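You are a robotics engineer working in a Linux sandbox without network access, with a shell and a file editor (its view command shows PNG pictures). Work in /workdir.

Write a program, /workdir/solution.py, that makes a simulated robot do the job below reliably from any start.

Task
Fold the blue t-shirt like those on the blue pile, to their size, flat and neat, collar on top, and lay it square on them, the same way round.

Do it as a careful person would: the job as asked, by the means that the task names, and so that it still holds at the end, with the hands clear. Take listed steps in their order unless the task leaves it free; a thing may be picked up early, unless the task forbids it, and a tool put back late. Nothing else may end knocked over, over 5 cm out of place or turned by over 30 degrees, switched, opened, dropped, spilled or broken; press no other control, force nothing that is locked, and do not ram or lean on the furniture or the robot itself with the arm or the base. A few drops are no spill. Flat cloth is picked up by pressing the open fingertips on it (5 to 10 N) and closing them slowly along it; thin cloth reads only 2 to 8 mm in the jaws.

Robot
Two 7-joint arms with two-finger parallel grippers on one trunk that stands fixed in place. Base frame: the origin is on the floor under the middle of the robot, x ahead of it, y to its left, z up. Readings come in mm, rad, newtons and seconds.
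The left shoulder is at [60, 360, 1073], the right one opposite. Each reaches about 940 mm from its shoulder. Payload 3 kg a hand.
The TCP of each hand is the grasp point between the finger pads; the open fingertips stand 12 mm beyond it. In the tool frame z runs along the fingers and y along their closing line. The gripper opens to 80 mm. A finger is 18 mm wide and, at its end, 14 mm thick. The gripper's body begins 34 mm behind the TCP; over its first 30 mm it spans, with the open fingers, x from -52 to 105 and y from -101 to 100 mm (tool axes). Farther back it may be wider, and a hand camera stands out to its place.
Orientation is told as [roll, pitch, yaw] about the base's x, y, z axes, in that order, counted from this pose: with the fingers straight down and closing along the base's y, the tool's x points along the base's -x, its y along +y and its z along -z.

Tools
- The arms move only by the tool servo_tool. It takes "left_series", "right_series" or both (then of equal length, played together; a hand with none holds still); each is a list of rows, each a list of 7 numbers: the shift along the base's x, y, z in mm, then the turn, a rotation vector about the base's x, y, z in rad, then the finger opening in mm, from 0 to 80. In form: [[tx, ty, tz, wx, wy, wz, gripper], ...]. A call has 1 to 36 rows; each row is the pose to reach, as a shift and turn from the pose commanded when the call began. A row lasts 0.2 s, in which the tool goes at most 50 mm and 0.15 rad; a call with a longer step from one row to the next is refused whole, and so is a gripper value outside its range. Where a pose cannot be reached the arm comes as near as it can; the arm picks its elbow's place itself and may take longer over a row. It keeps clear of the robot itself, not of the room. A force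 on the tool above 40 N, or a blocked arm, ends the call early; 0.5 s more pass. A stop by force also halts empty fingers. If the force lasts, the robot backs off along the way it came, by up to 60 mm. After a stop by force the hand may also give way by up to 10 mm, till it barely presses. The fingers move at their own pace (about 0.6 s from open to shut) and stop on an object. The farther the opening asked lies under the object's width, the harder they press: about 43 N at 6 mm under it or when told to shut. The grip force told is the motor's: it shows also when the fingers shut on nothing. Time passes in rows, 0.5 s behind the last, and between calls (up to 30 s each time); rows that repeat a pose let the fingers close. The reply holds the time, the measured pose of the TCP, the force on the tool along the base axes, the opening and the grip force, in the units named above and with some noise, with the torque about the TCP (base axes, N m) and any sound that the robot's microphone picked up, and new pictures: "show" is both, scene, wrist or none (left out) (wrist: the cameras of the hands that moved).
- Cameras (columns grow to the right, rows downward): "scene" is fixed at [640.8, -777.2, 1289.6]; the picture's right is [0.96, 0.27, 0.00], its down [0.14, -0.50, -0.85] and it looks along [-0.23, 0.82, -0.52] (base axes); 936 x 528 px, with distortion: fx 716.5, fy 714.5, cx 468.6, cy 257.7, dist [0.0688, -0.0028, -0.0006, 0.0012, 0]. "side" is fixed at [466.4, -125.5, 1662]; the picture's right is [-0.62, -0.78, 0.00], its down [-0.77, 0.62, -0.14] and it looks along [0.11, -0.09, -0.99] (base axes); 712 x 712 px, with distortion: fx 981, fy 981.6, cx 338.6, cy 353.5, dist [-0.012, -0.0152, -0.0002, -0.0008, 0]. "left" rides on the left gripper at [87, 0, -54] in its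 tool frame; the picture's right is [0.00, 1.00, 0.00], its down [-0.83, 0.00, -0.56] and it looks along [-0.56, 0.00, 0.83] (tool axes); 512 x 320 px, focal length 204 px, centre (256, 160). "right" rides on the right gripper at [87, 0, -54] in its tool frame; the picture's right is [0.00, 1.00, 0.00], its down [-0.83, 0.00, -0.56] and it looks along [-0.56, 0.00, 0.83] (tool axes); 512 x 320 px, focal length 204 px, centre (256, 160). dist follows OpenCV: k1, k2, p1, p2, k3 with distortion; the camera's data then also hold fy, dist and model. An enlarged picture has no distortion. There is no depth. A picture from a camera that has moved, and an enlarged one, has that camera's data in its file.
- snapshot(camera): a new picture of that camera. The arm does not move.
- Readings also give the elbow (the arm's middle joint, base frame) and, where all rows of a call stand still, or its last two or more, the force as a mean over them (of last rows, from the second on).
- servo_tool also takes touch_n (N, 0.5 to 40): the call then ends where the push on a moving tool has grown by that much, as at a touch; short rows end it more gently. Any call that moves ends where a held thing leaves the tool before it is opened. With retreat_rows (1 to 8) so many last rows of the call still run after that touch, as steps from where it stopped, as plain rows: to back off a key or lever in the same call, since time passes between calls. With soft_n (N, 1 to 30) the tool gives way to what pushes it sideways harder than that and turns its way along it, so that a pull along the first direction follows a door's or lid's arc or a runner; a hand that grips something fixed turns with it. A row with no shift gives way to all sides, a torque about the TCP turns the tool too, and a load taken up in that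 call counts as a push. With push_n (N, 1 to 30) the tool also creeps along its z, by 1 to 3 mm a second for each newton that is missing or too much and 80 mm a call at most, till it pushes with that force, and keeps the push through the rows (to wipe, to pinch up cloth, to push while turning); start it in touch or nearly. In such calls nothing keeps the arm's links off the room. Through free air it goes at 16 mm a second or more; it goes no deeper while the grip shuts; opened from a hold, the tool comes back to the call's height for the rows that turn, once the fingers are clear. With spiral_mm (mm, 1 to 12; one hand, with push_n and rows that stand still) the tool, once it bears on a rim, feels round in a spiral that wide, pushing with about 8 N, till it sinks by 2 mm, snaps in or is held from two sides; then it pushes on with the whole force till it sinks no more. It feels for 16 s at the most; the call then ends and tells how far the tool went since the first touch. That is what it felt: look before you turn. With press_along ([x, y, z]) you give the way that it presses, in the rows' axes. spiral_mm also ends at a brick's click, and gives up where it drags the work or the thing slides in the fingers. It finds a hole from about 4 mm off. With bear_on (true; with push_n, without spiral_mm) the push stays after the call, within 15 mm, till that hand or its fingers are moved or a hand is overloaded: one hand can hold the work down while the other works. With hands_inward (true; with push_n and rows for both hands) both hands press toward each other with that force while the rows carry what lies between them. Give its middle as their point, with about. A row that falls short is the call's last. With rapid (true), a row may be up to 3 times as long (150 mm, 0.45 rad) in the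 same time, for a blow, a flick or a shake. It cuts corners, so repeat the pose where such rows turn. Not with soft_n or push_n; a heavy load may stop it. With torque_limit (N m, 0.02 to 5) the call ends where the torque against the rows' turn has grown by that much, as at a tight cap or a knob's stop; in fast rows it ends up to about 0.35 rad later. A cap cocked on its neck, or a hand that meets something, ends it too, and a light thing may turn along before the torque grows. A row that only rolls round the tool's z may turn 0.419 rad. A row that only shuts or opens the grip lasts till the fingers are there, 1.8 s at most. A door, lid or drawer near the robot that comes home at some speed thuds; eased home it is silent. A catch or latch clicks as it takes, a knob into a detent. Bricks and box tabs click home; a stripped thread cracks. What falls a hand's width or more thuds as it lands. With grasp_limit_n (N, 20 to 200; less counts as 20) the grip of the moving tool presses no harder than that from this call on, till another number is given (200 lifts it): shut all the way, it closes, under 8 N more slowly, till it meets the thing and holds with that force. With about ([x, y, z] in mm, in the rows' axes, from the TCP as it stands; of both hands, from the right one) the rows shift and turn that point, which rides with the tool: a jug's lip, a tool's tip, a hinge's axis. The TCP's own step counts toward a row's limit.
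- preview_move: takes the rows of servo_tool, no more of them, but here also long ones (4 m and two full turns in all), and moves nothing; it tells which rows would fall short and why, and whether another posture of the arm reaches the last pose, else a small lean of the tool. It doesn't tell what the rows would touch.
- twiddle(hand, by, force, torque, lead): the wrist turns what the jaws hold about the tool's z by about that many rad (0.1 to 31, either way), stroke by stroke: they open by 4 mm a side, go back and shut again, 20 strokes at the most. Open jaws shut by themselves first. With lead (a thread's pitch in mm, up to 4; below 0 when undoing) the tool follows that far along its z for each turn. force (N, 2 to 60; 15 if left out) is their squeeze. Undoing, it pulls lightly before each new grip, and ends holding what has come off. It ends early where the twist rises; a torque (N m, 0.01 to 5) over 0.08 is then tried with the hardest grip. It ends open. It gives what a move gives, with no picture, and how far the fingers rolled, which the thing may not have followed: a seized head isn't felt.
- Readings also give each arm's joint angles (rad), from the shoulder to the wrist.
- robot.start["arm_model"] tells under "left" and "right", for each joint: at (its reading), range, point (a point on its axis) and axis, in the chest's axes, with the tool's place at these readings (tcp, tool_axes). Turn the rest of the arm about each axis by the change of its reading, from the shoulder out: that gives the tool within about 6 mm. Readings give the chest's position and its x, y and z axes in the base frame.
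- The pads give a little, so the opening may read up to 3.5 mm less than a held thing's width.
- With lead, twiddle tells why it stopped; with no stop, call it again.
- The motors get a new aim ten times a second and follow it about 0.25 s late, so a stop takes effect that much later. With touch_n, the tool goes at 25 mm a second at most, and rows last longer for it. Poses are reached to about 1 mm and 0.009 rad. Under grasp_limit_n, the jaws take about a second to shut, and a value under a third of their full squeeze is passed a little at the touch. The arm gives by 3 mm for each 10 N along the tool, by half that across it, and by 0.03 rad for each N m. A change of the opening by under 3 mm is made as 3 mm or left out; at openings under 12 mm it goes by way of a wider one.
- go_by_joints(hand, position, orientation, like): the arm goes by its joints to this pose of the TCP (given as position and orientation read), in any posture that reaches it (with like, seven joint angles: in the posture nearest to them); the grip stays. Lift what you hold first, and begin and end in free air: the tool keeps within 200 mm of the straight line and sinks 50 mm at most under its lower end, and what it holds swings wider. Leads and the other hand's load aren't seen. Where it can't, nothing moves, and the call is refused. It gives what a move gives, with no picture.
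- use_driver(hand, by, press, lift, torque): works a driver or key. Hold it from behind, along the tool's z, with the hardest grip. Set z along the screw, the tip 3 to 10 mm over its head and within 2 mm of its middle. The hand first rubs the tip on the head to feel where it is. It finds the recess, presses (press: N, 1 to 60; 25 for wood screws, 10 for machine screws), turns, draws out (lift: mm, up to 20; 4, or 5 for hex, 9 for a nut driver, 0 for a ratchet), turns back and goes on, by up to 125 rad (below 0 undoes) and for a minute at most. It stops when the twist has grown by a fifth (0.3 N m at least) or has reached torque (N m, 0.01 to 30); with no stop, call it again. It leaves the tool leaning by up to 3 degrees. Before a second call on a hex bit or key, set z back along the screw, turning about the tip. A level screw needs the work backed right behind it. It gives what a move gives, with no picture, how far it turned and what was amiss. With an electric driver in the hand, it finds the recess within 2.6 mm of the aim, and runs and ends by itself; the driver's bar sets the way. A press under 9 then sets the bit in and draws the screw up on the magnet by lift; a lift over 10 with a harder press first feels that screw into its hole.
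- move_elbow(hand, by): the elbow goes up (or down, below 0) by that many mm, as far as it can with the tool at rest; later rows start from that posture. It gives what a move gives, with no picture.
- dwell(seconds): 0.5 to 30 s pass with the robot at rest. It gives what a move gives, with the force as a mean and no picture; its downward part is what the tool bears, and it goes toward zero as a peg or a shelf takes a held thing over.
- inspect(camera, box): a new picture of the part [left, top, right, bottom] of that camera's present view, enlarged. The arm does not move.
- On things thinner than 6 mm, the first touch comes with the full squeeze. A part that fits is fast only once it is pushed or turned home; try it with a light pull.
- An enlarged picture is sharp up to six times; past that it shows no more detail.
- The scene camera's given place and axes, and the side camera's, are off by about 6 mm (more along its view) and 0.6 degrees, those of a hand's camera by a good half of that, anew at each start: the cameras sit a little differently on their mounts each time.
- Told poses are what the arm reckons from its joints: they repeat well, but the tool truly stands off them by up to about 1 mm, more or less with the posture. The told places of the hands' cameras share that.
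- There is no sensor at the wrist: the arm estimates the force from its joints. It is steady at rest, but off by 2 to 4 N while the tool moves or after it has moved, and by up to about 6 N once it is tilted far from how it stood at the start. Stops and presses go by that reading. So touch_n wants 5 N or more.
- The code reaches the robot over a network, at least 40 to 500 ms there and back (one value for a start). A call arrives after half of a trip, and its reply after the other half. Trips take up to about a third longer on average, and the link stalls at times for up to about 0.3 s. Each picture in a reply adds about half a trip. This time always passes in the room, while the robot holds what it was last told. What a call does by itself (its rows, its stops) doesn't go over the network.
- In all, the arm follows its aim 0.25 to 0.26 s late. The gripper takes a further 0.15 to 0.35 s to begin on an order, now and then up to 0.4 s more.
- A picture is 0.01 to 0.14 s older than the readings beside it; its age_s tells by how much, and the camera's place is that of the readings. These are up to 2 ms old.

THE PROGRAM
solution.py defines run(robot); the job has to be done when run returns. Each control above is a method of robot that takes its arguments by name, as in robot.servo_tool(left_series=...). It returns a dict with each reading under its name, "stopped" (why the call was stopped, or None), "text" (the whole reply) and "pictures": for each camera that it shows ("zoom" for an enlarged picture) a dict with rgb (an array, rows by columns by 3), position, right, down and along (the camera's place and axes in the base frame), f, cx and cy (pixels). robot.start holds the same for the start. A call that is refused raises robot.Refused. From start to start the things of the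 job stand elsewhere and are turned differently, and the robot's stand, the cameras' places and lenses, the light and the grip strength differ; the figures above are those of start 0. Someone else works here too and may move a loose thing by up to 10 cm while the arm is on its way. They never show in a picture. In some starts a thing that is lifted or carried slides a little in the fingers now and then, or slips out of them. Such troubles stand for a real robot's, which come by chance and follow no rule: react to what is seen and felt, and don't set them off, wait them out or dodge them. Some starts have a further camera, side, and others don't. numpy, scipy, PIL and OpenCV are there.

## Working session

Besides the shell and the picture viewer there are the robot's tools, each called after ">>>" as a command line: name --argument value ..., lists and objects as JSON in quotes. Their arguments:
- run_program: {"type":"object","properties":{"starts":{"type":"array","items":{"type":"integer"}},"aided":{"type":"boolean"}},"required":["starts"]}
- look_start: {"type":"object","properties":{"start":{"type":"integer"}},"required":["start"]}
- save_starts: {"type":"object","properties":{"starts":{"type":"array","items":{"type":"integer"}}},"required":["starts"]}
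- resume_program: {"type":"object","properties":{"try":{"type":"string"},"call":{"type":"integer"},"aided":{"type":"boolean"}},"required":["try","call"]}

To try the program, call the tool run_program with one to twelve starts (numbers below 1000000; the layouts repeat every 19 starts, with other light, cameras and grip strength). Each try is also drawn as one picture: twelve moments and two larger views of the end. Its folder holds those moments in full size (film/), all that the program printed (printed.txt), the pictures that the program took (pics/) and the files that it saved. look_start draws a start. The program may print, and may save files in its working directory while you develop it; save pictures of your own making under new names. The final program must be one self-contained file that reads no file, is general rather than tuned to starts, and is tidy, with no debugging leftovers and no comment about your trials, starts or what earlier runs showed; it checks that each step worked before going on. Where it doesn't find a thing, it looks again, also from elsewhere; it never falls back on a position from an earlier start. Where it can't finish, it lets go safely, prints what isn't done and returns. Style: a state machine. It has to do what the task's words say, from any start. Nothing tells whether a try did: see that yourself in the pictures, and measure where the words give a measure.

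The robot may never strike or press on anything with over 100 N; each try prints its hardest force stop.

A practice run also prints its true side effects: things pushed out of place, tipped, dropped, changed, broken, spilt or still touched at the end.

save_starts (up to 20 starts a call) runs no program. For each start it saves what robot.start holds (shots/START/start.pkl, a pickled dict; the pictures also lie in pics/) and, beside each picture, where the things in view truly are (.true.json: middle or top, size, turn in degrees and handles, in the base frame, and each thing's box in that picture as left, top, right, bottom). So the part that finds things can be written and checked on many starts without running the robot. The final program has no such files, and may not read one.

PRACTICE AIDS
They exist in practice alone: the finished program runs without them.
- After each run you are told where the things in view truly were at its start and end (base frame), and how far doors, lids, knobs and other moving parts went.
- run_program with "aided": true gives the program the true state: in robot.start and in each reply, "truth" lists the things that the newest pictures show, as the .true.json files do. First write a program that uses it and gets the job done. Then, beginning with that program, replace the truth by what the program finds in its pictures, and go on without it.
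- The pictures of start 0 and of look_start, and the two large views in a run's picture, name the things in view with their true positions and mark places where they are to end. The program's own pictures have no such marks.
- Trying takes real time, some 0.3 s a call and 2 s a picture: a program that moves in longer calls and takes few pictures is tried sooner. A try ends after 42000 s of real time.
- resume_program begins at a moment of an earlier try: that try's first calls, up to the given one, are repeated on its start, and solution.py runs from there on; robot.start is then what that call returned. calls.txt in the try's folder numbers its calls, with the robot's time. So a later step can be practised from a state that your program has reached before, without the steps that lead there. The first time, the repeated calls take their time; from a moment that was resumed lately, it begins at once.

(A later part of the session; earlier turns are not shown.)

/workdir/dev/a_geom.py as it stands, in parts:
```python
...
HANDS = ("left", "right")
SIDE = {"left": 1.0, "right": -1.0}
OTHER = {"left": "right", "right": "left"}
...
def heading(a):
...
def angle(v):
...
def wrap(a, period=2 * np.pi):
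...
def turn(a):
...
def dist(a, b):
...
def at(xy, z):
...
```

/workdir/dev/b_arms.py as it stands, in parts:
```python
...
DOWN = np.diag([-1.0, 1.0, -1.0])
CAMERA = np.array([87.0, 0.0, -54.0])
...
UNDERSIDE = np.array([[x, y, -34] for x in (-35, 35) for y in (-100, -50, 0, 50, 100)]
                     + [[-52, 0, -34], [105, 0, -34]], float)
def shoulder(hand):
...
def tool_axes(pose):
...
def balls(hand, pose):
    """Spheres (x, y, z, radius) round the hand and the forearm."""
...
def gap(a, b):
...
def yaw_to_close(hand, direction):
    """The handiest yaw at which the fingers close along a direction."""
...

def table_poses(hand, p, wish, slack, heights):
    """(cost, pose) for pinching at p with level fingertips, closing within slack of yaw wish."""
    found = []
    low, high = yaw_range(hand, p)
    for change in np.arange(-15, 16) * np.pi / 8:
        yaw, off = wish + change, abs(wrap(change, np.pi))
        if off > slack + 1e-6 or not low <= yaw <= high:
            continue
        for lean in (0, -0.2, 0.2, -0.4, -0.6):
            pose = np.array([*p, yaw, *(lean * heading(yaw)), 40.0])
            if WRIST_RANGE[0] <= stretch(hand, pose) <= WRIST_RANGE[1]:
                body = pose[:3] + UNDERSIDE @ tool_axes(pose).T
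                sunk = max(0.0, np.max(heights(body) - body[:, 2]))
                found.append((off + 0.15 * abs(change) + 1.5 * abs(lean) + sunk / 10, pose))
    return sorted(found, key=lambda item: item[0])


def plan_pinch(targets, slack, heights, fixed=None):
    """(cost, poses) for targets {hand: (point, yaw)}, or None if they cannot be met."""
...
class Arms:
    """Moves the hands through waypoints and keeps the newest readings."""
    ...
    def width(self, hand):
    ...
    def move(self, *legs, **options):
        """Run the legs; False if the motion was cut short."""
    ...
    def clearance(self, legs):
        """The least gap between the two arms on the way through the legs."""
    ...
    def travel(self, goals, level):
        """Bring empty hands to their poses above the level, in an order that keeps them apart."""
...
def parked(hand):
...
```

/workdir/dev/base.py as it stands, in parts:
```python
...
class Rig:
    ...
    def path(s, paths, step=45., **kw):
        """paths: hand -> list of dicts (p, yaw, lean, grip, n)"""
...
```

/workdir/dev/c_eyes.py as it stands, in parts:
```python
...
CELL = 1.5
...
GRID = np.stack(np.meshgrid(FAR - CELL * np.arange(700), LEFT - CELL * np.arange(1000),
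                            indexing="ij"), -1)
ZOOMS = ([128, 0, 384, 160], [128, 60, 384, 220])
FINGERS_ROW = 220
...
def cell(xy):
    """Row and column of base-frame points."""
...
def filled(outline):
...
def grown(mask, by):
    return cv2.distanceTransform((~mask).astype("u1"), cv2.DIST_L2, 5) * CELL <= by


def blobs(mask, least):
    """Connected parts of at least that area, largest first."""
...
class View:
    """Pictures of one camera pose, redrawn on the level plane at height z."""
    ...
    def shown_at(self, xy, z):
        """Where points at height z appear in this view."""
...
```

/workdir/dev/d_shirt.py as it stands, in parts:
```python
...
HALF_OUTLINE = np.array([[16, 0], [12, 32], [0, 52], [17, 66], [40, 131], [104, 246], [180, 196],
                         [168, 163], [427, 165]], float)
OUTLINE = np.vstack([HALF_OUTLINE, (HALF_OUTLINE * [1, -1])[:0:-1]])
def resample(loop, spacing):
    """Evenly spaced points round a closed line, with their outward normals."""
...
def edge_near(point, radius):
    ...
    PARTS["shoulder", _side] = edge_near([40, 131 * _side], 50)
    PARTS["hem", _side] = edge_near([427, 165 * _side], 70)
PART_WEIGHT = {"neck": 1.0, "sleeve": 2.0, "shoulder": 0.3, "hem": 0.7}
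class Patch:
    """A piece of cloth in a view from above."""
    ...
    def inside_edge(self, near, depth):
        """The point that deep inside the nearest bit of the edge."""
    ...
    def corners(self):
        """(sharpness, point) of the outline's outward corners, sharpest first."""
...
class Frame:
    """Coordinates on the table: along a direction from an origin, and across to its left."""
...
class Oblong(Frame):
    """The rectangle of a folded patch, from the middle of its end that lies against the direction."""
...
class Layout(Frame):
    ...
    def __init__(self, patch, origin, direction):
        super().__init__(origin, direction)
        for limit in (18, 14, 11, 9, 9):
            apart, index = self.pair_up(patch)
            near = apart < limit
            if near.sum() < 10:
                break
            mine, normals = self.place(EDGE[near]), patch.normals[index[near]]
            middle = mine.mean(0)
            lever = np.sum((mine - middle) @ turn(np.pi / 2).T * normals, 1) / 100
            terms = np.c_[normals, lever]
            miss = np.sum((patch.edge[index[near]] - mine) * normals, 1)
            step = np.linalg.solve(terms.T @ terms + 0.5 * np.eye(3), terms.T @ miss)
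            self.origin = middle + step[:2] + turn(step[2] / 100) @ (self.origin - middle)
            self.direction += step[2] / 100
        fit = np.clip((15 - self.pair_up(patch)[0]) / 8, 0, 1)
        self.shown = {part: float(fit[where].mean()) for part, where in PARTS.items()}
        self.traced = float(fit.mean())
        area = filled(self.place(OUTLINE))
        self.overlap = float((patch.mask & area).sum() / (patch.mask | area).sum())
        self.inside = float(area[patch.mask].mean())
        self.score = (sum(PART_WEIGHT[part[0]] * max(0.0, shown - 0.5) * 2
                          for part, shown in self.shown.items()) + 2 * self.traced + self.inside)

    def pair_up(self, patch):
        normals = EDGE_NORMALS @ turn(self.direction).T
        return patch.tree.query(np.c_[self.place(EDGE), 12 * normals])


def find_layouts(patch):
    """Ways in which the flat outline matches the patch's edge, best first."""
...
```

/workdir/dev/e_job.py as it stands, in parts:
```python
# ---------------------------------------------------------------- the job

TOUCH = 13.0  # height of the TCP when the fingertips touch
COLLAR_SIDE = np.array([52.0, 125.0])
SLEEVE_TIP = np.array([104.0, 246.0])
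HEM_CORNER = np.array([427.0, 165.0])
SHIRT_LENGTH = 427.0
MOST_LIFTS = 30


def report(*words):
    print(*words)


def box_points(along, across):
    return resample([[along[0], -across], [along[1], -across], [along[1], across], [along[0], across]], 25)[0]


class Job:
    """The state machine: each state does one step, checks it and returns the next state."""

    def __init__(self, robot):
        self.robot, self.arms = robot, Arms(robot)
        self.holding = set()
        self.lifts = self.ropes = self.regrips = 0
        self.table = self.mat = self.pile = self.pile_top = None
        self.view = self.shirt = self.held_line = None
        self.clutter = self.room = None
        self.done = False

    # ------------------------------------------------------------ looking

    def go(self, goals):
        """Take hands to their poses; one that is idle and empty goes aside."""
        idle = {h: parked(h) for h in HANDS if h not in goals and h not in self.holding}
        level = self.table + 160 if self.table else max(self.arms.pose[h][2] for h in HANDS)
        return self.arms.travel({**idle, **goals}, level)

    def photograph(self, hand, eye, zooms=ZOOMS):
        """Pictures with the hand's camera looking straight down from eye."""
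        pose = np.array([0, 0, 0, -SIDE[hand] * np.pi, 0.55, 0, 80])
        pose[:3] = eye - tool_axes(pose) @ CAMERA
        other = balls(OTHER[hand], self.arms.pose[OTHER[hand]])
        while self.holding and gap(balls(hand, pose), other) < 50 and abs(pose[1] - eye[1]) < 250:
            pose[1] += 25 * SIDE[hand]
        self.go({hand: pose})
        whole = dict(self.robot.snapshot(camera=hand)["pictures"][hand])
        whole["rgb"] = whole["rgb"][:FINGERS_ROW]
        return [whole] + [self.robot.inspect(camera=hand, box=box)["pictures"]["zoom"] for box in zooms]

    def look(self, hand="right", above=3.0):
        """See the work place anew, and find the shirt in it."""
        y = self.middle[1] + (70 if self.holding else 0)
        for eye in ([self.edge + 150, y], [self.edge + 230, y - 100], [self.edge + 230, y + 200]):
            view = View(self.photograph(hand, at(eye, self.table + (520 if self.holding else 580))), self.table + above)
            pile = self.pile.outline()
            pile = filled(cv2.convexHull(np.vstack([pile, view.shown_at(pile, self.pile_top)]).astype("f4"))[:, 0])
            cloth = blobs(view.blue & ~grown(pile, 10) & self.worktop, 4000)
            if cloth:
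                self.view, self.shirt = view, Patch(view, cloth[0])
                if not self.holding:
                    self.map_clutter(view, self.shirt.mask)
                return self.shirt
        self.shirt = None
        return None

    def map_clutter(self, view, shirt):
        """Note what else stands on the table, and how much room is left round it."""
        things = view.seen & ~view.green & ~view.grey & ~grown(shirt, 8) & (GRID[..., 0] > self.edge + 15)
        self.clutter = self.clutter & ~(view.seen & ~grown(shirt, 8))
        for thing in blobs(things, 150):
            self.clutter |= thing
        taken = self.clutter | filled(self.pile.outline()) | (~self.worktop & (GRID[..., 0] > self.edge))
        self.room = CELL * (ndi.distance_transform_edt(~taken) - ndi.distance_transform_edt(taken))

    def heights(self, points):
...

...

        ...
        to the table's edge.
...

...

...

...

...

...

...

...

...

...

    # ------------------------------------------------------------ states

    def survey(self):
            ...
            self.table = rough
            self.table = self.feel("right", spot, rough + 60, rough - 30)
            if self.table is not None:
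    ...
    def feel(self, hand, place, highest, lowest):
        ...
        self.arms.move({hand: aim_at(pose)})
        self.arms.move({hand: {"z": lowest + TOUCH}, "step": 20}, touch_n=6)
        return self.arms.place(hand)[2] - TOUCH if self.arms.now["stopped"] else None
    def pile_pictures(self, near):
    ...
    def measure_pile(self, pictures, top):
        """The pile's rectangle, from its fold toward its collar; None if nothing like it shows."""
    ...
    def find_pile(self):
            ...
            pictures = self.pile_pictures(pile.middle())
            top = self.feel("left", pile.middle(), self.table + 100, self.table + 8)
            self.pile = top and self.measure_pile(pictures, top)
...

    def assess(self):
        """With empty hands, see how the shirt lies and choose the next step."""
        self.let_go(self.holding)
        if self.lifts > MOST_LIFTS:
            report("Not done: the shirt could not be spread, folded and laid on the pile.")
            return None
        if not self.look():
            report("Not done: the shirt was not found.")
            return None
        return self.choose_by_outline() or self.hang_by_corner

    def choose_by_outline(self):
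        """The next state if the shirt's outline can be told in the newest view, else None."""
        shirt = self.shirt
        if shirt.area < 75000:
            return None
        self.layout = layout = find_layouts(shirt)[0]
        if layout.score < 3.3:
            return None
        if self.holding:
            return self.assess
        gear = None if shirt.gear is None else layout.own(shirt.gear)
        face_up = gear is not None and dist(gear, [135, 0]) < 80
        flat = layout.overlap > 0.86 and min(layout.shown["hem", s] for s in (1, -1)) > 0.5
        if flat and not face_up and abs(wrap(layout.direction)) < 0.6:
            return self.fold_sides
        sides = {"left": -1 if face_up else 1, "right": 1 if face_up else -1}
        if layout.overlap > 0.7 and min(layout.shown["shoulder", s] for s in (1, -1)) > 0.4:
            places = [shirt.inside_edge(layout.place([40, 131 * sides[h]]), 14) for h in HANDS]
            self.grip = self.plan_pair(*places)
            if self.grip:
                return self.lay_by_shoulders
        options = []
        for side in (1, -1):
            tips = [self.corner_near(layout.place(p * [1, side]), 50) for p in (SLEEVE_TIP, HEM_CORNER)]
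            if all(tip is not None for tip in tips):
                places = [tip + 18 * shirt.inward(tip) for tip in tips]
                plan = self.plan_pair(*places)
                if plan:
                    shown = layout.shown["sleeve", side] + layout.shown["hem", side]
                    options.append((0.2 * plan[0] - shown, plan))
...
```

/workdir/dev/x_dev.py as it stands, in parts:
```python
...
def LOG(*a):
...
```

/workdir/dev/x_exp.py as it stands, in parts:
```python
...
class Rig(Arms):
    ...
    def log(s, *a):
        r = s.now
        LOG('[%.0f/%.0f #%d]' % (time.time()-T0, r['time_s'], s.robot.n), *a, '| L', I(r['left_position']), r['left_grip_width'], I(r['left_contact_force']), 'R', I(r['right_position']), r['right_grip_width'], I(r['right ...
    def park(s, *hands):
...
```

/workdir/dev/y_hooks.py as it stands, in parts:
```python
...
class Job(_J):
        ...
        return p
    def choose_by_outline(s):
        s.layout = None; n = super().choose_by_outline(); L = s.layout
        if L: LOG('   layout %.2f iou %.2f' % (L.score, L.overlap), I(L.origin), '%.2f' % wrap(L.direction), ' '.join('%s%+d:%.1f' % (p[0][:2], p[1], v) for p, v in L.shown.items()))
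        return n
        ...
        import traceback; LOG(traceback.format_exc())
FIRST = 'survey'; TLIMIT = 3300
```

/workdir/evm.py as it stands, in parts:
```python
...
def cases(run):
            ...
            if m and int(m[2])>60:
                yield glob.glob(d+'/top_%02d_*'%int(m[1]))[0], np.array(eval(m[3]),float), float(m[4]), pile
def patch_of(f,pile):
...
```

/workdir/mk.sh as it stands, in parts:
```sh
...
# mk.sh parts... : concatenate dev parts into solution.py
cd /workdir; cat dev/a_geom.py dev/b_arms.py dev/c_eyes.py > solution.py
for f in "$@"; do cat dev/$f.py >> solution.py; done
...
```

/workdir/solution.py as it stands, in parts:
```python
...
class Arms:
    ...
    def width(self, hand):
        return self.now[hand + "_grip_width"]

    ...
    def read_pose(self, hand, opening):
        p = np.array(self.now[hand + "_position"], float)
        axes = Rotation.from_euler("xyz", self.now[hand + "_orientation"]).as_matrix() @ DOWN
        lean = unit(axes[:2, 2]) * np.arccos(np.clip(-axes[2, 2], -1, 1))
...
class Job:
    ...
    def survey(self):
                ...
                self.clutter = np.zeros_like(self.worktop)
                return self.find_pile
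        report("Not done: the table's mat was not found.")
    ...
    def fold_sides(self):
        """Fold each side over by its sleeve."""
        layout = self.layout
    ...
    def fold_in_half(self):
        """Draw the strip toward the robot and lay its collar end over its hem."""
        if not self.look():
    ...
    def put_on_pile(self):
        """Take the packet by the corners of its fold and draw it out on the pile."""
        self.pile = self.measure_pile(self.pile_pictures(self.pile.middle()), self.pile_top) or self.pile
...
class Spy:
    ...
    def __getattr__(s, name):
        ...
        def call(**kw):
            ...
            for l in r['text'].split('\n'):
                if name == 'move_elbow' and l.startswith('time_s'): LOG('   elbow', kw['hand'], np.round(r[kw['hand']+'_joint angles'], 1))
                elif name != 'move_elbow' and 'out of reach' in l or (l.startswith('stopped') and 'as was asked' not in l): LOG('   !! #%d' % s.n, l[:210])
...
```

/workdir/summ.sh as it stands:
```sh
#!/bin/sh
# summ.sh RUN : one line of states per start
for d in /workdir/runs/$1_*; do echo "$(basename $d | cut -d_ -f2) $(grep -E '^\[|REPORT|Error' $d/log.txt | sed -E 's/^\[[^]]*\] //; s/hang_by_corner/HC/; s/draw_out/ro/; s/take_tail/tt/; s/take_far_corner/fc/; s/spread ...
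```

```bash
cd /workdir; python3 - <<'EOF'
import re
# ---- eyes
s=open('dev/c_eyes.py').read()
s=s.replace("""    return cv2.distanceTransform((~mask).astype("u1"), cv2.DIST_L2, 5) * CELL <= by""","""    return cv2.distanceTransform((~mask).astype("u1"), cv2.DIST_L2, 5) <= by / CELL""")
open('dev/c_eyes.py','w').write(s)
s=open('dev/d_shirt.py').read()
s=s.replace("[168, 163], [427, 165]]","[168, 160], [427, 161]]").replace("edge_near([427, 165 * _side], 70)","edge_near([427, 161 * _side], 70)")
s=s.replace("""        fit = np.clip((15 - self.pair_up(patch)[0]) / 8, 0, 1)
""","""        self.fit = fit = np.clip((15 - self.pair_up(patch)[0]) / 8, 0, 1)
""")
s=s.replace("""    def pair_up(self, patch):""","""    def shoulder_point(self, side):
        \"\"\"The outermost point of a shoulder, up to its seam, whose edge shows.\"\"\"
        line = [np.array([17 + 0.354 * (across - 66), across * side]) for across in (85, 100, 115, 130)]
        shows = [self.fit[edge_near(point, 8)].mean() > 0.5 for point in line[1:]]
        return self.place(line[(shows + [False]).index(False)])

    def pair_up(self, patch):""")
open('dev/d_shirt.py','w').write(s)
s=open('dev/b_arms.py').read()
s=s.replace('''def table_poses(hand''','''def yaw_to_face(hand, direction):
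    """The yaw at which the fingers close across a direction, with the camera behind them."""
    usual = -SIDE[hand] * np.pi / 2
    return usual + wrap(angle(direction) - usual)


def table_poses(hand''')
open('dev/b_arms.py','w').write(s)

s=open('dev/e_job.py').read()
head=s[:s.index('class Job:')]
surv=s[s.index('    # ------------------------------------------------------------ states'):s.index('    def assess(self):')]
surv=surv.replace('''self.arms.move({hand: {"z": lowest + TOUCH}, "step": 20}, touch_n=6)''','''self.arms.move({hand: {"z": lowest + TOUCH}, "step": 3}, touch_n=6)''')
surv=surv.replace("rough + 60, rough - 30)","rough + 45, rough - 30)").replace("self.table + 100, self.table + 8)","self.table + 85, self.table + 8)")
new_head='''# ---------------------------------------------------------------- the job

TOUCH = 13.0  # height of the TCP when the fingertips touch
SHIRT_LENGTH = 427.0
HEM_CORNER = np.array([427.0, 161.0])
SHOULDER_GRIP = np.array([52.0, 125.0])
MOST_LIFTS = 30


def report(*words):
    print(*words)


def area_points(outline):
    """Points spread over the edge and the inside of an outline."""
    outline = np.asarray(outline, "f4")
    low, high = outline.min(0), outline.max(0)
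    grid = np.mgrid[low[0]:high[0]:35, low[1]:high[1]:35].reshape(2, -1).T
    inner = [p for p in grid if cv2.pointPolygonTest(outline, tuple(p), True) > 15]
    return np.vstack([resample(outline, 25)[0], *inner])


def trapezium(near, near_half, far, far_half):
    return area_points([[near, -near_half], [far, -far_half], [far, far_half], [near, near_half]])


'''
body='''class Job:
    """The state machine: each state does one step, checks it and returns the next state."""

    def __init__(self, robot):
        self.robot, self.arms = robot, Arms(robot)
        self.holding, self.twist = set(), {}
        self.lifts = self.misses = self.ropes = self.regrips = 0
        self.table = self.pile = self.pile_top = None
        self.view = self.shirt = self.layout = self.grip = None
        self.clutter = self.room = None
        self.near = None
        self.by_hem = False

    # ------------------------------------------------------------ looking

    def go(self, goals):
        """Take hands to their poses; one that is idle and empty goes aside."""
        idle = {h: parked(h) for h in HANDS if h not in goals and h not in self.holding}
        level = self.table + 160 if self.table else max(self.arms.pose[h][2] for h in HANDS)
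        return self.arms.travel({**idle, **goals}, level)

    def photograph(self, hand, eye, zooms=ZOOMS):
        """Pictures with the hand's camera looking straight down from eye."""
        pose = np.array([0, 0, 0, -SIDE[hand] * np.pi, 0.55, 0, 80])
        pose[:3] = eye - tool_axes(pose) @ CAMERA
        other = balls(OTHER[hand], self.arms.pose[OTHER[hand]])
        while self.holding and gap(balls(hand, pose), other) < 50 and abs(pose[1] - eye[1]) < 250:
            pose[1] += 25 * SIDE[hand]
        self.go({hand: pose})
        whole = dict(self.robot.snapshot(camera=hand)["pictures"][hand])
        whole["rgb"] = whole["rgb"][:FINGERS_ROW]
        return [whole] + [self.robot.inspect(camera=hand, box=box)["pictures"]["zoom"] for box in zooms]

    def look(self, above=3.0):
        """See the work place anew with a free hand's camera, and find the shirt in it."""
        hand = "left" if "right" in self.holding else "right"
        x, y = max(self.edge + 140, (self.near or 0) + 90), self.middle[1] + 50 * SIDE[hand] * len(self.holding)
        for eye in ([x, y], [x - 90, y - 100], [x + 100, y + 200]):
            view = View(self.photograph(hand, at(eye, self.table + (540 if self.holding else 580))), self.table + above)
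            pile = self.pile.outline()
            pile = filled(cv2.convexHull(np.vstack([pile, view.shown_at(pile, self.pile_top)]).astype("f4"))[:, 0])
            cloth = blobs(view.blue & ~grown(pile, 10) & self.worktop, 4000)
            if cloth:
                self.view, self.shirt = view, Patch(view, cloth[0])
                if not self.holding:
                    self.map_clutter(view, self.shirt.mask)
                return self.shirt
        self.shirt = None
        return None

    def map_clutter(self, view, shirt):
        """Note what else stands on the table, and how much room is left round it."""
        things = view.seen & ~view.green & ~view.grey & ~grown(shirt, 8) & (GRID[..., 0] > self.edge + 15)
        self.clutter = self.clutter & ~(view.seen & ~grown(shirt, 8))
        for thing in blobs(things, 150):
            self.clutter |= thing
        taken = self.clutter | filled(self.pile.outline()) | (~self.worktop & (GRID[..., 0] > self.edge))
        self.room = CELL * (ndi.distance_transform_edt(~taken) - ndi.distance_transform_edt(taken))

    def heights(self, points):
        """How high things may stand at these places."""
        own = self.pile.own(points[:, :2]) - [self.pile.length / 2, 0]
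        on_pile = np.all(np.abs(own) < [self.pile.length / 2 + 15, self.pile.width / 2 + 15], axis=1)
        return np.where(on_pile, self.pile_top + 5, self.table + 55 * self.clutter[cell(points)])

    def find_spot(self, footprint, reaches, directions, inside):
        """The frame in which a footprint keeps clearest of other things and within the arms' reach.

        reaches holds (hand, point, farthest); the points inside have to be well on the table.
        """
        origins = GRID[::7, ::7].reshape(-1, 2)
        origins = origins[(np.abs(origins[:, 0] - self.edge - 130) < 150)
                          & (np.abs(origins[:, 1] - self.middle[1]) < 400)]
        best = (np.inf, None)
        for direction in directions:
            places = origins[:, None] + footprint @ turn(direction).T
            cost = np.sum(np.clip(30 - self.room[cell(places)], 0, None) ** 2, 1) / 40
            cost += np.sum(np.clip(self.edge + 20 - places[..., 0], 0, None), 1) / 15
            cost += 40 * abs(direction - np.mean(directions))
            nearest = origins[:, 0] + np.min(np.asarray(inside) @ turn(direction)[0])
            cost += 30 * np.clip(self.edge + 35 - nearest, 0, None)
            for hand, point, farthest in reaches:
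                away = np.linalg.norm(origins + turn(direction) @ point - shoulder(hand)[:2], axis=1)
                cost += 2 * np.clip(away - farthest, 0, None) + 0.5 * np.clip(330 - away, 0, None)
                cost += 0.1 * np.clip(away - farthest + 80, 0, None)
            if cost.min() < best[0]:
                best = (cost.min(), Frame(origins[np.argmin(cost)], direction))
        return best[1]

    # ------------------------------------------------------------ handling

    def plan(self, grips, slack=np.pi / 2, base=None):
        """(cost, poses) for pinching at {hand: (place, yaw)}, or None."""
        z = (base or self.table) + TOUCH + 2
        return plan_pinch({h: (at(xy, z), yaw) for h, (xy, yaw) in grips.items()}, slack, self.heights,
                          {h: self.arms.pose[h] for h in self.holding})

    def plan_pair(self, left, right, slack=np.pi / 2, base=None):
        """A pinch with both hands, each closing across the line between them."""
        line = hand_line(left, right)
        if not -0.5 < line < np.pi + 0.5 or min(left[0], right[0]) < self.edge + 12:
            return None
        return self.plan({"left": (left, line - np.pi), "right": (right, line)}, slack, base)

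    def pinch(self, poses, opening=36.0):
        """Press the open fingertips on the cloth and close them; True if every hand has cloth."""
        arms = self.arms
        self.lifts += 1
        high = {h: np.r_[pose[:2], pose[2] + 150, pose[3:6], opening] for h, pose in poses.items()}
        if not (self.go(high) and arms.move({h: {"z": poses[h][2] + 65} for h in poses})):
            return False
        for hand, pose in poses.items():
            for _ in range(2):
                arms.move({hand: {"z": pose[2] - 12}, "step": 10}, touch_n=5)
                if arms.pose[hand][2] < pose[2] + 30:
                    break
        still = {h: {} for h in poses}
        arms.move({**still, "rows": 2}, {**{h: {"grip": 0} for h in poses}, "rows": 5},
                  {**still, "rows": 2}, push_n=7)
        self.holding |= set(poses)
        line = hand_line(arms.place("left"), arms.place("right"))
        self.twist.update({h: arms.pose[h][3] - line for h in poses})
        self.misses = 0 if self.has_cloth(poses) else self.misses + 1
        return not self.misses

    def has_cloth(self, hands):
        return all(self.arms.width(h) > 0.6 for h in hands)

    def carry(self, *legs, **options):
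        """Move with cloth in the fingers; True if it is still there."""
        return self.arms.move(*legs, **options) and self.has_cloth(self.holding)

    def let_go(self, hands, opening=30.0):
        hands = list(hands)
        self.holding -= set(hands)
        if hands:
            self.arms.move({**{h: {"grip": opening} for h in hands}, "rows": 1},
                           {**{h: {} for h in hands}, "rows": 3},
                           {**{h: {"z": self.arms.pose[h][2] + 60} for h in hands}, "step": 25})

    def pair_leg(self, middle, line, span, z, **options):
        """A leg that has the hands span apart on a line."""
        return {**{h: {"p": at(middle + SIDE[h] * span / 2 * heading(line), z), "yaw": line + self.twist[h],
                       "lean": (0, 0)} for h in HANDS}, **options}

    def above_things(self, legs):
        """The legs, raised where the hands would come down on the pile or the clutter."""
        tips = np.array([[x, y, 12] for x in (-25, 25) for y in (-35, 35)], float)
        for k, leg in enumerate(legs):
            for hand, rows in self.arms.rows(legs[:k + 1]).items():
                for pose in rows[-2:] if hand in leg and "p" in leg[hand] else ():
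                    body = pose[:3] + np.vstack([tips, UNDERSIDE]) @ tool_axes(pose).T
                    sunk = np.max(self.heights(body) + 8 - body[:, 2], initial=0,
                                  where=self.heights(body) > self.table)
                    leg[hand]["p"] = at(leg[hand]["p"], max(leg[hand]["p"][2], pose[2] + sunk))
        return legs

    def hang(self, over, aim, height, span):
        """Lift the cloth with both hands till it hangs over a place, the hands on the line aim."""
        arms = self.arms
        left, right = arms.place("left")[:2], arms.place("right")[:2]
        middle, apart, line = (left + right) / 2, dist(left, right), hand_line(left, right)
        for self.twist in (self.twist, {"left": -np.pi, "right": 0.0}):
            legs = [{h: {"z": self.table + 150} for h in HANDS}]
            legs += [self.pair_leg(middle + (over - middle) * t, line + (aim - line) * t, apart + (span - apart) * t,
                                   self.table + height * (0.6 + 0.4 * min(1, 3 * t))) for t in np.linspace(0, 1, 5)]
            if arms.clearance(legs) > 15:
                break
        return self.carry(*legs)

    def lay(self, spot, aim, depth, span, far):
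        """Touch the hanging cloth down that far along a spot, and draw it out to the spot's origin."""
        def leg(along, height, **options):
            return self.pair_leg(spot.place([along, 0]), aim, span, self.table + height, **options)

        while far > 220 and max(dist(leg(far, 0)[h]["p"][:2], shoulder(h)[:2]) for h in HANDS) > 905:
            far -= 10
        steep = min(depth - 35, far - 20)
        self.near = spot.origin[0] - 60
        return self.carry(*self.above_things([
            leg(far, depth + 50), leg(far, depth + 50, rows=3), leg(far - 10, depth, step=30),
            leg(far - 55, steep, step=30), leg(90, 105, step=35), leg(30, 50, step=35), leg(0, 25, step=20)]))

    def spread_spot(self, span, depth):
        ends = [[0, span / 2], [0, -span / 2]]
        reaches = [("left", ends[0], 820), ("right", ends[1], 820), ("left", [depth, span / 2], 900),
                   ("right", [depth, -span / 2], 900), ("right", [depth - 30, 0], 840)]
        return self.find_spot(trapezium(-15, span / 2 + 10, depth, 165), reaches, np.linspace(-0.2, 0.3, 6), ends)

'''
states='''    def assess(self):
        """With empty hands, see how the shirt lies and choose the next step."""
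        self.let_go(self.holding)
        if self.lifts > MOST_LIFTS:
            report("Not done: the shirt could not be spread, folded and laid on the pile.")
            return None
        if not self.look():
            report("Not done: the shirt was not found.")
            return None
        shirt, layout = self.shirt, self.find_shoulders()
        if not layout:
            return self.hang_by_corner
        face_up = shirt.gear is not None and dist(layout.own(shirt.gear), [135, 0]) < 80
        if not face_up and abs(wrap(layout.direction)) < 0.6 and self.lies_flat():
            return self.fold_sides
        places = {side: shirt.inside_edge(layout.shoulder_point(side), 14 + 6 * (self.misses % 3)) for side in (1, -1)}
        left = -1 if face_up else 1
        for side, state in ((left, self.lay_face_down), (-left, self.lay_sideways)):
            plan = self.plan_pair(places[side], places[-side])
            if plan:
                self.grip = plan[1]
                return state
        return self.hang_by_corner

    def find_shoulders(self):
        """The shirt's layout in the newest view if its collar and shoulders show, else None."""
        self.layout = None
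        for layout in find_layouts(self.shirt)[:3] if self.shirt.area > 55000 else ():
            shoulders = layout.shown["shoulder", 1] + layout.shown["shoulder", -1]
            if layout.shown["neck", 0] > 0.85 and shoulders > 1.25 and layout.inside > 0.93:
                self.layout = layout
                break
        return self.layout

    def lies_flat(self):
        own = self.layout.own(self.shirt.edge)
        widths = [np.ptp(own[np.abs(own[:, 0] - along) < 8, 1]) if own[:, 0].max() > along else 0
                  for along in (230, 300, 370)]
        return self.layout.overlap > 0.86 and min(widths) > 295 and own[:, 0].max() > SHIRT_LENGTH - 25

    def best_corner(self, hand, merit):
        """Poses for pinching the corner of most merit that the hand can get at."""
        best = (-np.inf, None)
        for sharpness, tip in self.shirt.corners():
            inward = self.shirt.inward(tip)
            place = tip + (26 + 14 * (self.misses % 3)) * inward
            if place[0] < self.edge + 15 or any(dist(tip, self.arms.place(h)[:2]) < 140 for h in self.holding):
                continue
            plan = self.plan({hand: (place, yaw_to_face(hand, inward))})
            if plan:
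                worth = sharpness + merit(tip) - 0.03 * plan[0] - max(0.0, 40 - self.room[cell(place)]) / 15
                best = max(best, (worth, plan[1]), key=lambda item: item[0])
        return best[1]

    def hang_by_corner(self):
        """Choose a corner for the right hand: one of the hem's, if the layout is known."""
        layout = self.layout
        self.ropes = 1 if layout else 0
        self.grip = self.best_corner("right", lambda tip: dist(tip, layout.origin) / 100 if layout else 0.0)
        return self.draw_out

    def draw_out(self):
        """Hang the shirt from the right hand and draw it out on the table like a rope."""
        if not self.holding and not (self.grip and self.pinch(self.grip, 44)):
            self.lifts += not self.grip
            return self.assess
        self.ropes += 1
        reaches = [("right", [410, 0], 850), ("left", [410, 0], 790), ("right", [0, 0], 780)]
        spot = self.find_spot(trapezium(-30, 50, 440, 100), reaches, np.linspace(0.5, 1.3, 9), [[-30, 0]])

        def leg(along, height, **options):
            return {"right": {"p": at(spot.place([along, 0]), self.table + height), "yaw": spot.direction,
                              "lean": (0, 0)}, **options}

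        self.go({})
        self.near = None
        if not self.carry({"right": {"z": self.table + 400}}, leg(410, 570), leg(410, 570, rows=2), leg(380, 490),
                          leg(0, 130, step=35)):
            return self.recover
        self.twist["right"] = 0.0
        return self.take_tail

    def take_tail(self):
        """Take the drawn-out shirt by its other end; the right hand is to have the hem."""
        if not self.look():
            return self.recover
        held, gear = self.arms.place("right")[:2], self.shirt.gear
        length = np.linalg.norm(self.shirt.points - held, axis=1).max()
        by_hem = self.ropes > 1 if gear is None else length - dist(gear, held) < 205
        if by_hem or self.ropes > 2:
            self.grip = self.best_corner("left", lambda tip: dist(tip, held) / 150)
            self.regrips = 0
            return self.spread
        self.carry({"right": {"z": self.table + 60}})
        self.let_go(["right"], 60)
        self.grip = self.best_corner("right", lambda tip: dist(tip, held) / 150)
        return self.draw_out

    def spread(self):
        """Add the free hand's pinch to the other one's and lay the shirt out between them."""
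        if not self.grip:
            return self.assess
        self.regrips += 1
        hand, = self.grip
        if not self.pinch(self.grip, 44):
            self.let_go([hand], 44)
            return self.assess if self.misses > 2 else self.take_tail if hand == "left" else self.take_far_corner
        spot = self.spread_spot(480, 330)
        over, aim = spot.place([230, 0]), spot.direction + np.pi / 2
        if not self.hang(over, aim, 500, max(dist(self.arms.place("left")[:2], self.arms.place("right")[:2]), 240)):
            return self.recover
        self.arms.move(self.pair_leg(over, aim, 540, self.table + 500, step=20), touch_n=6)
        span = dist(self.arms.place("left"), self.arms.place("right")) - 20
        depth = 330 if span > 400 else 430
        spot = self.spread_spot(span, depth)
        if not (self.has_cloth(HANDS) and self.lay(spot, spot.direction + np.pi / 2, depth, span, depth + 30)):
            return self.recover
        self.let_go(["right"])
        return self.take_far_corner

    def take_far_corner(self):
        """A corner that hung lowest is a true one, and a neighbour of the one still held."""
        if self.regrips > 3 or not self.look() or self.find_shoulders():
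            return self.assess
        held = self.arms.place("left")[:2]
        self.grip = self.best_corner("right", lambda tip: (tip[0] - self.edge) / 250 + dist(tip, held) / 800)
        return self.spread

    def recover(self):
        """After a slip or a stop, go on with one hand or put the shirt down on the free part of the mat."""
        kept = [h for h in ("right", "left") if h in self.holding and self.has_cloth([h])][:1]
        self.let_go(self.holding - set(kept), 60)
        self.lifts += 1
        for hand in kept:
            self.go({})
            spot = self.find_spot(trapezium(0, 130, 300, 130), [(hand, [230, 0], 800)], [0.0], [[0, 0]])
            self.arms.move({hand: {"z": self.table + 560}}, {hand: {"p": at(spot.place([230, 0]), self.table + 560)}},
                           {hand: {"p": at(spot.place([70, 0]), self.table + 110)}})
        self.near = None
        return self.assess

    def lay_face_down(self):
        """Take the shirt by its shoulders and lay it out with the collar toward the robot."""
        if not self.pinch(self.grip):
            return self.assess
        span = dist(self.arms.place("left")[:2], self.arms.place("right")[:2])
        reaches = [(h, [440, 125 * SIDE[h]], 900) for h in HANDS] + [(h, [15, 70 * SIDE[h]], 780) for h in HANDS]
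        spot = self.find_spot(area_points(OUTLINE), reaches, np.linspace(-0.4, 0.4, 9), [[25, 70], [25, -70]])
        spot = Frame(spot.place([SHOULDER_GRIP[0], 0]), spot.direction)
        aim = spot.direction + np.pi / 2
        laid = self.hang(spot.place([250, 0]), aim, 440, span) and self.lay(spot, aim, 380, span, 410)
        return self.assess if laid else self.recover

    def lay_sideways(self):
        """Lay the shoulders one behind the other, so that the hands can change places."""
        if not self.pinch(self.grip):
            return self.assess
        span = dist(self.arms.place("left")[:2], self.arms.place("right")[:2])
        ends = [[0, span / 2], [0, -span / 2]]
        reaches = [(h, end, 820) for h in HANDS for end in ends]
        spot = self.find_spot(trapezium(-50, 170, 290, 160), reaches, np.linspace(-0.3, 0.3, 7) - np.pi / 2, ends)
        aim = spot.direction + 1.5 * np.pi
        laid = self.hang(spot.place([200, 0]), aim, 440, span) and self.lay(spot, aim, 380, span, 280)
        self.near = None
        return self.assess if laid else self.recover

'''
new_head=new_head.replace('def area_points','''def hand_line(left, right):
    """The direction from the right hand's place to the left one's."""
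    return np.pi / 2 + wrap(angle(left - right) - np.pi / 2)


def area_points''')
open('dev/e_job.py','w').write(new_head+body+surv+states)
EOF
cat > dev/f_fold.py <<'EOF'
    def fold_sides(self):
        """Fold each side over by its sleeve."""
        layout = self.layout
        own = layout.own(self.shirt.edge)
        hem = own[(own[:, 0] > 330) & (own[:, 0] < 390), 1]
        axis = Frame(layout.origin, layout.direction + (hem.max() + hem.min()) / 2 / 360)
        own = axis.own(self.shirt.edge)
        half = (self.pile.width + 6) / 2
        for side in (1, -1):
            sleeve = own[(own[:, 0] > 95) & (own[:, 0] < 165)]
            source = sleeve[np.argmax(side * sleeve[:, 1] + 0.4 * sleeve[:, 0])]
            place = self.shirt.inside_edge(axis.place(source), 15 + 8 * (self.misses % 3))
            across = heading(axis.direction + np.pi / 2)
            plans = [self.plan({h: (place, yaw_to_close(h, across))}, 0.8) for h in HANDS]
            plans = [plan for plan in plans if plan]
            if not plans:
                return self.hang_by_corner
            poses = min(plans, key=lambda plan: plan[0])[1]
            if not self.pinch(poses, 36):
                return self.assess
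            hand, = poses
            source = axis.own(place)
            target = axis.place([source[0] - P("slant", 10), 2 * half * side - source[1]])
            legs = [{hand: {"p": at(place + (target - place) * (1 - np.cos(t)) / 2,
                                    self.table + TOUCH + 16 * t / np.pi + P("arc", 70) * np.sin(t))}, "step": 25}
                    for t in np.linspace(0, np.pi, 9)[1:]]
            if not self.carry(*legs):
                return self.assess
            self.let_go([hand], 24)
        self.axis = axis
        return self.fold_in_half

    def fold_in_half(self):
        """Draw the strip toward the robot and lay its collar end over its hem."""
        if not self.look():
            return self.assess
        strip = Oblong(self.shirt, self.axis.direction)
        own = strip.own(self.shirt.edge)
        hem = np.median(own[(own[:, 0] > 300) & (np.abs(own[:, 1]) < 60), 0])
        strip = Frame(strip.place([hem - SHIRT_LENGTH, 0]), strip.direction)
        places = {h: self.shirt.inside_edge(strip.place([17, 70 * SIDE[h]]), 13) for h in HANDS}
        plan = self.plan_pair(places["left"], places["right"], 0.4)
        if not plan or not self.pinch(plan[1], 36):
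            return self.assess
        held = {h: strip.own(places[h]) for h in HANDS}
        upper = self.pile.length + 2 - np.mean([held[h][0] for h in HANDS])
        crease = self.pile.length + 5
        back = 30
        while back < 170 and max(dist(strip.place([crease + upper - back, held[h][1]]), shoulder(h)[:2]) for h in HANDS) > 820:
            back += 10

        def leg(along, height):
            return {**{h: {"p": at(strip.place([along, held[h][1] + 2 * SIDE[h]]), self.table + height), "lean": (0, 0)} for h in HANDS},
                    "step": 25}

        crease -= back
        legs = [leg(held["left"][0] - back + 8, 55)]
        legs += [leg(crease - upper * 0.9 * np.cos(t), 25 + 0.8 * upper * np.sin(t)) for t in np.linspace(0.6, 2.6, 6)]
        if not self.carry(*legs, leg(crease + upper - 12, 38)):
            return self.recover
        self.let_go(HANDS, 24)
        self.axis = strip
        return self.put_on_pile

    def put_on_pile(self):
        """Take the packet by the corners of its fold and draw it out on the pile."""
        self.pile = self.measure_pile(self.pile_pictures(self.pile.middle()), self.pile_top) or self.pile
        if not self.look(above=15):
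            return self.assess
        packet = Oblong(self.shirt, self.axis.direction)
        half = packet.width / 2 - 22
        own = packet.own(self.shirt.edge)
        places = {}
        for h in HANDS:
            rim = own[np.abs(own[:, 1] - half * SIDE[h]) < 6, 0].min()
            places[h] = packet.place([rim + 22, half * SIDE[h]])
        plan = self.plan_pair(places["left"], places["right"], 0.1)
        if not plan or not self.pinch(plan[1], 60):
            return self.assess
        span = dist(places["left"], places["right"]) + 4
        length = packet.length - 18
        target = Frame(self.pile.place([(self.pile.length - packet.length) / 2 + 18, 0]), self.pile.direction)

        def leg(frame, along, z, **options):
            return self.pair_leg(frame.place([along, 0]), frame.direction + np.pi / 2, span, z, **options)

        top = self.pile_top + length + 45
        far = length + 15
        while far > 120 and max(dist(leg(target, far, 0)[h]["p"][:2], shoulder(h)[:2]) for h in HANDS) > 915:
            far -= 5
        if not self.carry(leg(packet, 40, self.table + 90, step=25), leg(packet, 130, self.table + 200, step=30), leg(packet, 150, top, step=30),
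                          leg(target, far, top, step=35), leg(target, far, top, rows=4),
                          leg(target, far - 5, self.pile_top + length + 10, step=20),
                          leg(target, far - 45, self.pile_top + length - 20, step=25),
                          leg(target, 25, self.pile_top + 55, step=25), leg(target, 0, self.pile_top + 26, step=15)):
            return self.recover
        self.let_go(HANDS, 44)
        return self.check

    def check(self):
        View(self.pile_pictures(self.pile.middle()), self.pile_top + 12)
        return None


def run(robot):
    job = Job(robot)
    state = job.survey
    while state:
        state = state()
    job.let_go(job.holding)
    job.go({})
EOF
python3 - <<'EOF'
s=open('/workdir/dev/y_hooks.py').read()
s=s.replace("""    def choose_by_outline(s):
        s.layout = None; n = super().choose_by_outline(); L = s.layout
""","""    def find_shoulders(s):
        n = L = super().find_shoulders()
""")
s=s.replace("FIRST = 'survey'; TLIMIT = 3300","""FIRST = 'survey'; TLIMIT = 2700
import os, zlib
TRIAL = {}
def P(name, default):
    v = TRIAL.get(name)
    if v is None: return default
    v = v[CUR['job'].robot.seed % len(v)]; LOG('   P', name, v); return v
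""")
open('/workdir/dev/y_hooks.py','w').write(s)
s=open('/workdir/dev/x_dev.py').read()
s=s.replace("s.k = 0\n","s.k = 0; s.seed = int(abs(robot.start['left_position'][0]*10 + robot.start['right_position'][1]*10))\n")
open('/workdir/dev/x_dev.py','w').write(s)
s=open('/workdir/summ.sh').read()
s=s.replace("s/lay_by_shoulders/SH/; s/lay_by_side/SI/","s/lay_face_down/DOWN/; s/lay_sideways/SIDE/")
open('/workdir/summ.sh','w').write(s)
EOF
./mk.sh d_shirt e_job f_fold x_dev y_hooks; ls dev; grep -n "def sample" -A3 dev/c_eyes.py | head -3
```

```text
a_geom.py
b_arms.py
base.py
c_eyes.py
d_shirt.py
e1.py
e2.py
e3.py
e4.py
e5.py
e6.py
e7.py
e8.py
e_job.py
f_fold.py
x_dev.py
x_exp.py
y_hooks.py
38:def sample(picture, points):
39-    """The picture's colours at a grid of points in the room; black where it does not see them."""
40-    ray = points - np.asarray(picture["position"])
```

```bash
cd /workdir; cat > fake.py <<'EOF'
# kinematic stand-in: python3 fake.py RUNDIR view numbers...   (views are shown in turn after each pinch)
import sys, glob, os, pickle, cv2, numpy as np
from scipy.spatial.transform import Rotation as R
D = os.path.abspath(sys.argv[1]); seq = [int(a) for a in sys.argv[2:]]
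os.makedirs('/tmp/fk', exist_ok=True); os.chdir('/tmp/fk'); os.system('rm -f /tmp/fk/*')
G = {}; exec(open('/workdir/solution.py').read(), G)
DOWN = np.diag([-1., 1, -1])
class Fake:
    class Refused(Exception): pass
    def __init__(s):
        s.p = {'left': np.array([478., 82, 1003]), 'right': np.array([375., -393, 1009])}; s.R = {h: np.eye(3) for h in s.p}; s.g = {h: 80. for h in s.p}
        s.t = 0; s.k = 0; s.mingap = 999; s.start = s.reply()
    def pose(s, h):
        ax = s.R[h] @ DOWN; lean = G['unit'](ax[:2, 2]) * np.arccos(np.clip(-ax[2, 2], -1, 1))
        sp = R.from_rotvec([lean[1], -lean[0], 0]).as_matrix().T @ ax @ DOWN
        return np.array([*s.p[h], G['angle'](sp[:2, 0]), *lean, 0])
    def reply(s, stopped=None):
        r = dict(time_s=s.t, stopped=stopped, text='', pictures={})
        for h in s.p:
            r[h+'_position'] = s.p[h].tolist(); r[h+'_orientation'] = R.from_matrix(s.R[h]).as_euler('xyz').tolist(); r[h+'_grip_width'] = max(s.g[h], 3.)
            r[h+'_elbow'] = G['balls'](h, s.pose(h))[-1, :3]; r[h+'_joint angles'] = [0]*7; r[h+'_contact_force'] = [0, 0, 0]
        return r
    def servo_tool(s, show=None, touch_n=None, push_n=None, rapid=False, **kw):
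        ser = {h: np.array(kw[h+'_series']) for h in s.p if h+'_series' in kw}; p0 = dict(s.p); R0 = dict(s.R); m = 3 if rapid else 1
        if push_n: s.k = min(s.k+1, len(seq)-1)
        for h, a in ser.items():
            assert len(a) <= 36
            st = np.linalg.norm(np.diff(np.vstack([[0]*3, a[:, :3]]), axis=0), axis=1).max(); assert st <= 50*m, ('step', st)
            rs = R.from_rotvec(np.vstack([[0]*3, a[:, 3:6]])); assert (rs[1:]*rs[:-1].inv()).magnitude().max() <= .15*m, 'turn'
        for k in range(len(next(iter(ser.values())))):
            s.t += .2
            for h, a in ser.items():
                s.p[h] = p0[h] + a[k, :3]; s.R[h] = R.from_rotvec(a[k, 3:6]).as_matrix() @ R0[h]; s.g[h] = a[k, 6]
                st = G['stretch'](h, s.pose(h))
                if not 255 < st < 712: G['LOG']('   ?? reach', h, s.p[h].round(), round(st))
            gp = G['gap'](*(G['balls'](h, s.pose(h)) for h in s.p))
            if gp < 10: G['LOG']('   ?? gap', round(gp), s.p['left'].round(), s.p['right'].round())
            if touch_n:
                for h in ser:
                    fl = 753 + (40 if G['CUR']['state'] in ('find_pile', 'check', 'lay_again') else 0)
                    if s.p[h][2] < fl: s.p[h][2] = fl; return s.reply('touch')
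                if len(ser) == 2 and np.linalg.norm(s.p['left']-s.p['right']) > float(os.environ.get('SPAN', 500)): return s.reply('touch')
        s.t += .7
        return s.reply()
    def pic(s, cam, box, zoom):
        ax = s.R[cam] @ DOWN; pos = s.p[cam] + ax @ [87, 0, -54]; rt = ax @ [0, 1, 0]; dn = ax @ [-.83, 0, -.56]; al = ax @ [-.56, 0, .83]
        dn /= np.linalg.norm(dn); al /= np.linalg.norm(al)
        f = 204*zoom; cx = (256-box[0])*zoom; cy = (160-box[1])*zoom
        u, v = np.meshgrid(np.arange((box[2]-box[0])*zoom)+.5, np.arange((box[3]-box[1])*zoom)+.5)
        ray = al + ((u-cx)/f)[..., None]*rt + ((v-cy)/f)[..., None]*dn; P = pos + ray*((743-pos[2])/np.minimum(ray[..., 2:], -1e-3))
        im = cv2.imread(glob.glob(D+'/top_%02d_*' % seq[s.k])[0])[..., ::-1].copy(); im[im.max(2) < 8] = 120
        return dict(rgb=cv2.remap(im, ((600-P[..., 1])/1.5).astype('f4'), ((1150-P[..., 0])/1.5).astype('f4'), 1, borderValue=(120,)*3), position=pos, right=rt, down=dn, along=al, f=f, cx=cx, cy=cy)
    def snapshot(s, camera): return {**s.reply(), 'pictures': {camera: s.pic(camera, [0, 0, 512, 320], 1)}}
    def inspect(s, camera, box): return {**s.reply(), 'pictures': {'zoom': s.pic(camera, box, 3)}}
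    def move_elbow(s, **k): return s.reply()
G['MOST_LIFTS'] = len(seq); J = G['Job']; fs = J.find_spot; spots = []
def spy(s, fp, *a):
    f = fs(s, fp, *a); spots.append((G['CUR']['state'], f.place(fp))); return f
J.find_spot = spy
G['run'](Fake()); print(open('log.txt').read())
out = []
for name, pts in spots:
    im = cv2.imread(glob.glob(D+'/top_03_*')[0])
    for r, c in zip(*G['cell'](pts)): cv2.circle(im, (int(c), int(r)), 4, (0, 0, 255), -1)
    cv2.putText(im, name, (150, 150), 0, 1.2, (255, 255, 255), 2); out.append(cv2.resize(im[100:660, 100:900], (330, 231), interpolation=cv2.INTER_AREA))
pickle.dump(out, open('/tmp/spots_%s.pkl' % os.path.basename(D), 'wb'))
EOF
python3 fake.py runs/013_start33 3 4 5 9 9 16 16 16 16 16 2>&1 | cut -c1-160 | head -70
```

```text
[0/0 #0] survey
[1/16 #7] find_pile
   pile ([391, 342], '-98.5', [187, 211], '0.94') top 780 table 740 edge 240
   pile ([389, 344], '-98.6', [187, 211], '0.93') top 780 table 740 edge 240
[2/29 #18] assess
   look 3 area 31 gear None None
[3/33 #22] hang_by_corner
[3/33 #22] draw_out
   pinch {'r': ([562, 88, 753], 3.0, [3.7, -0.0, -0.0], 0)}
   spot [373, -166] 0.90
[3/54 #29] take_tail
   look 4 area 43 gear None None
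   let go {'r': ([373, -166, 800], 3.0)}
[3/61 #35] draw_out
   pinch {'r': ([381, 90, 753], 3.0, [4.1, -0.0, -0.0], 0)}
   spot [373, -166] 0.90
[4/86 #42] take_tail
   look 5 area 47 gear [334, -37] None
[4/89 #46] spread
   pinch {'l': ([379, 126, 753], 3.0, [-2.2, -0.0, -0.0], 0)}
   spot [488, 64] -0.20
   spot [488, 64] -0.20
   let go {'r': ([440, -173, 782], 3.0)}
[4/111 #54] take_far_corner
   look 6 area 102 gear [524, -21] None
[5/115 #58] spread
   pinch {'r': ([666, 119, 753], 3.0, [3.9, -0.0, -0.0], 0)}
   spot [488, 64] -0.20
   spot [488, 64] -0.20
   let go {'r': ([441, -172, 782], 3.0)}
[5/137 #66] take_far_corner
   look 7 area 102 gear [524, -21] None
[6/140 #70] spread
   pinch {'r': ([666, 119, 753], 3.0, [3.9, -0.0, -0.0], 0)}
   spot [488, 64] -0.20
   spot [488, 64] -0.20
   let go {'r': ([441, -172, 782], 3.0)}
[7/162 #78] take_far_corner
   look 8 area 131 gear None None
   layout 4.68 iou 0.91 [387, 40] -0.22 ne+0:1.0 sl+1:0.4 sh+1:1.0 he+1:0.2 sl-1:0.4 sh-1:1.0 he-1:1.0
[7/165 #82] assess
   let go {'l': ([536, 301, 805], 3.0)}
   look 9 area 131 gear None None
   layout 4.68 iou 0.91 [387, 40] -0.21 ne+0:1.0 sl+1:0.4 sh+1:1.0 he+1:0.2 sl-1:0.4 sh-1:1.0 he-1:1.0
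[8/170 #87] fold_sides
   pinch {'l': ([542, 212, 753], 3.0, [-0.2, 0.0, -0.0], 0)}
   let go {'l': ([488, 10, 769], 3.0)}
   pinch {'l': ([478, -185, 753], 3.0, [-0.2, 0.0, -0.0], 0)}
   let go {'l': ([512, 20, 769], 3.0)}
[8/198 #99] fold_in_half
   look 10 area 131 gear None None
   pinch {'l': ([425, 94, 753], 3.0, [-1.8, -0.0, -0.2], 0), 'r': ([396, -26, 753], 3.0, [1.3, 0.0, 0.2], 0)}
   let go {'l': ([727, 31, 778], 3.0), 'r': ([700, -94, 778], 3.0)}
[9/219 #110] put_on_pile
   pile ([392, 370], '-96.8', [189, 210], '0.94') top 780 table 740 edge 240
   look 12 area 126 gear None None
   pinch {'l': ([480, 154, 753], 3.0, [-1.8, -0.0, -0.0], 0), 'r': ([430, -110, 753], 3.0, [1.4, 0.0, 0.0], 0)}
   let go {'l': ([223, 528, 806], 3.0), 'r': ([191, 257, 806], 3.0)}
[10/270 #128] check
```

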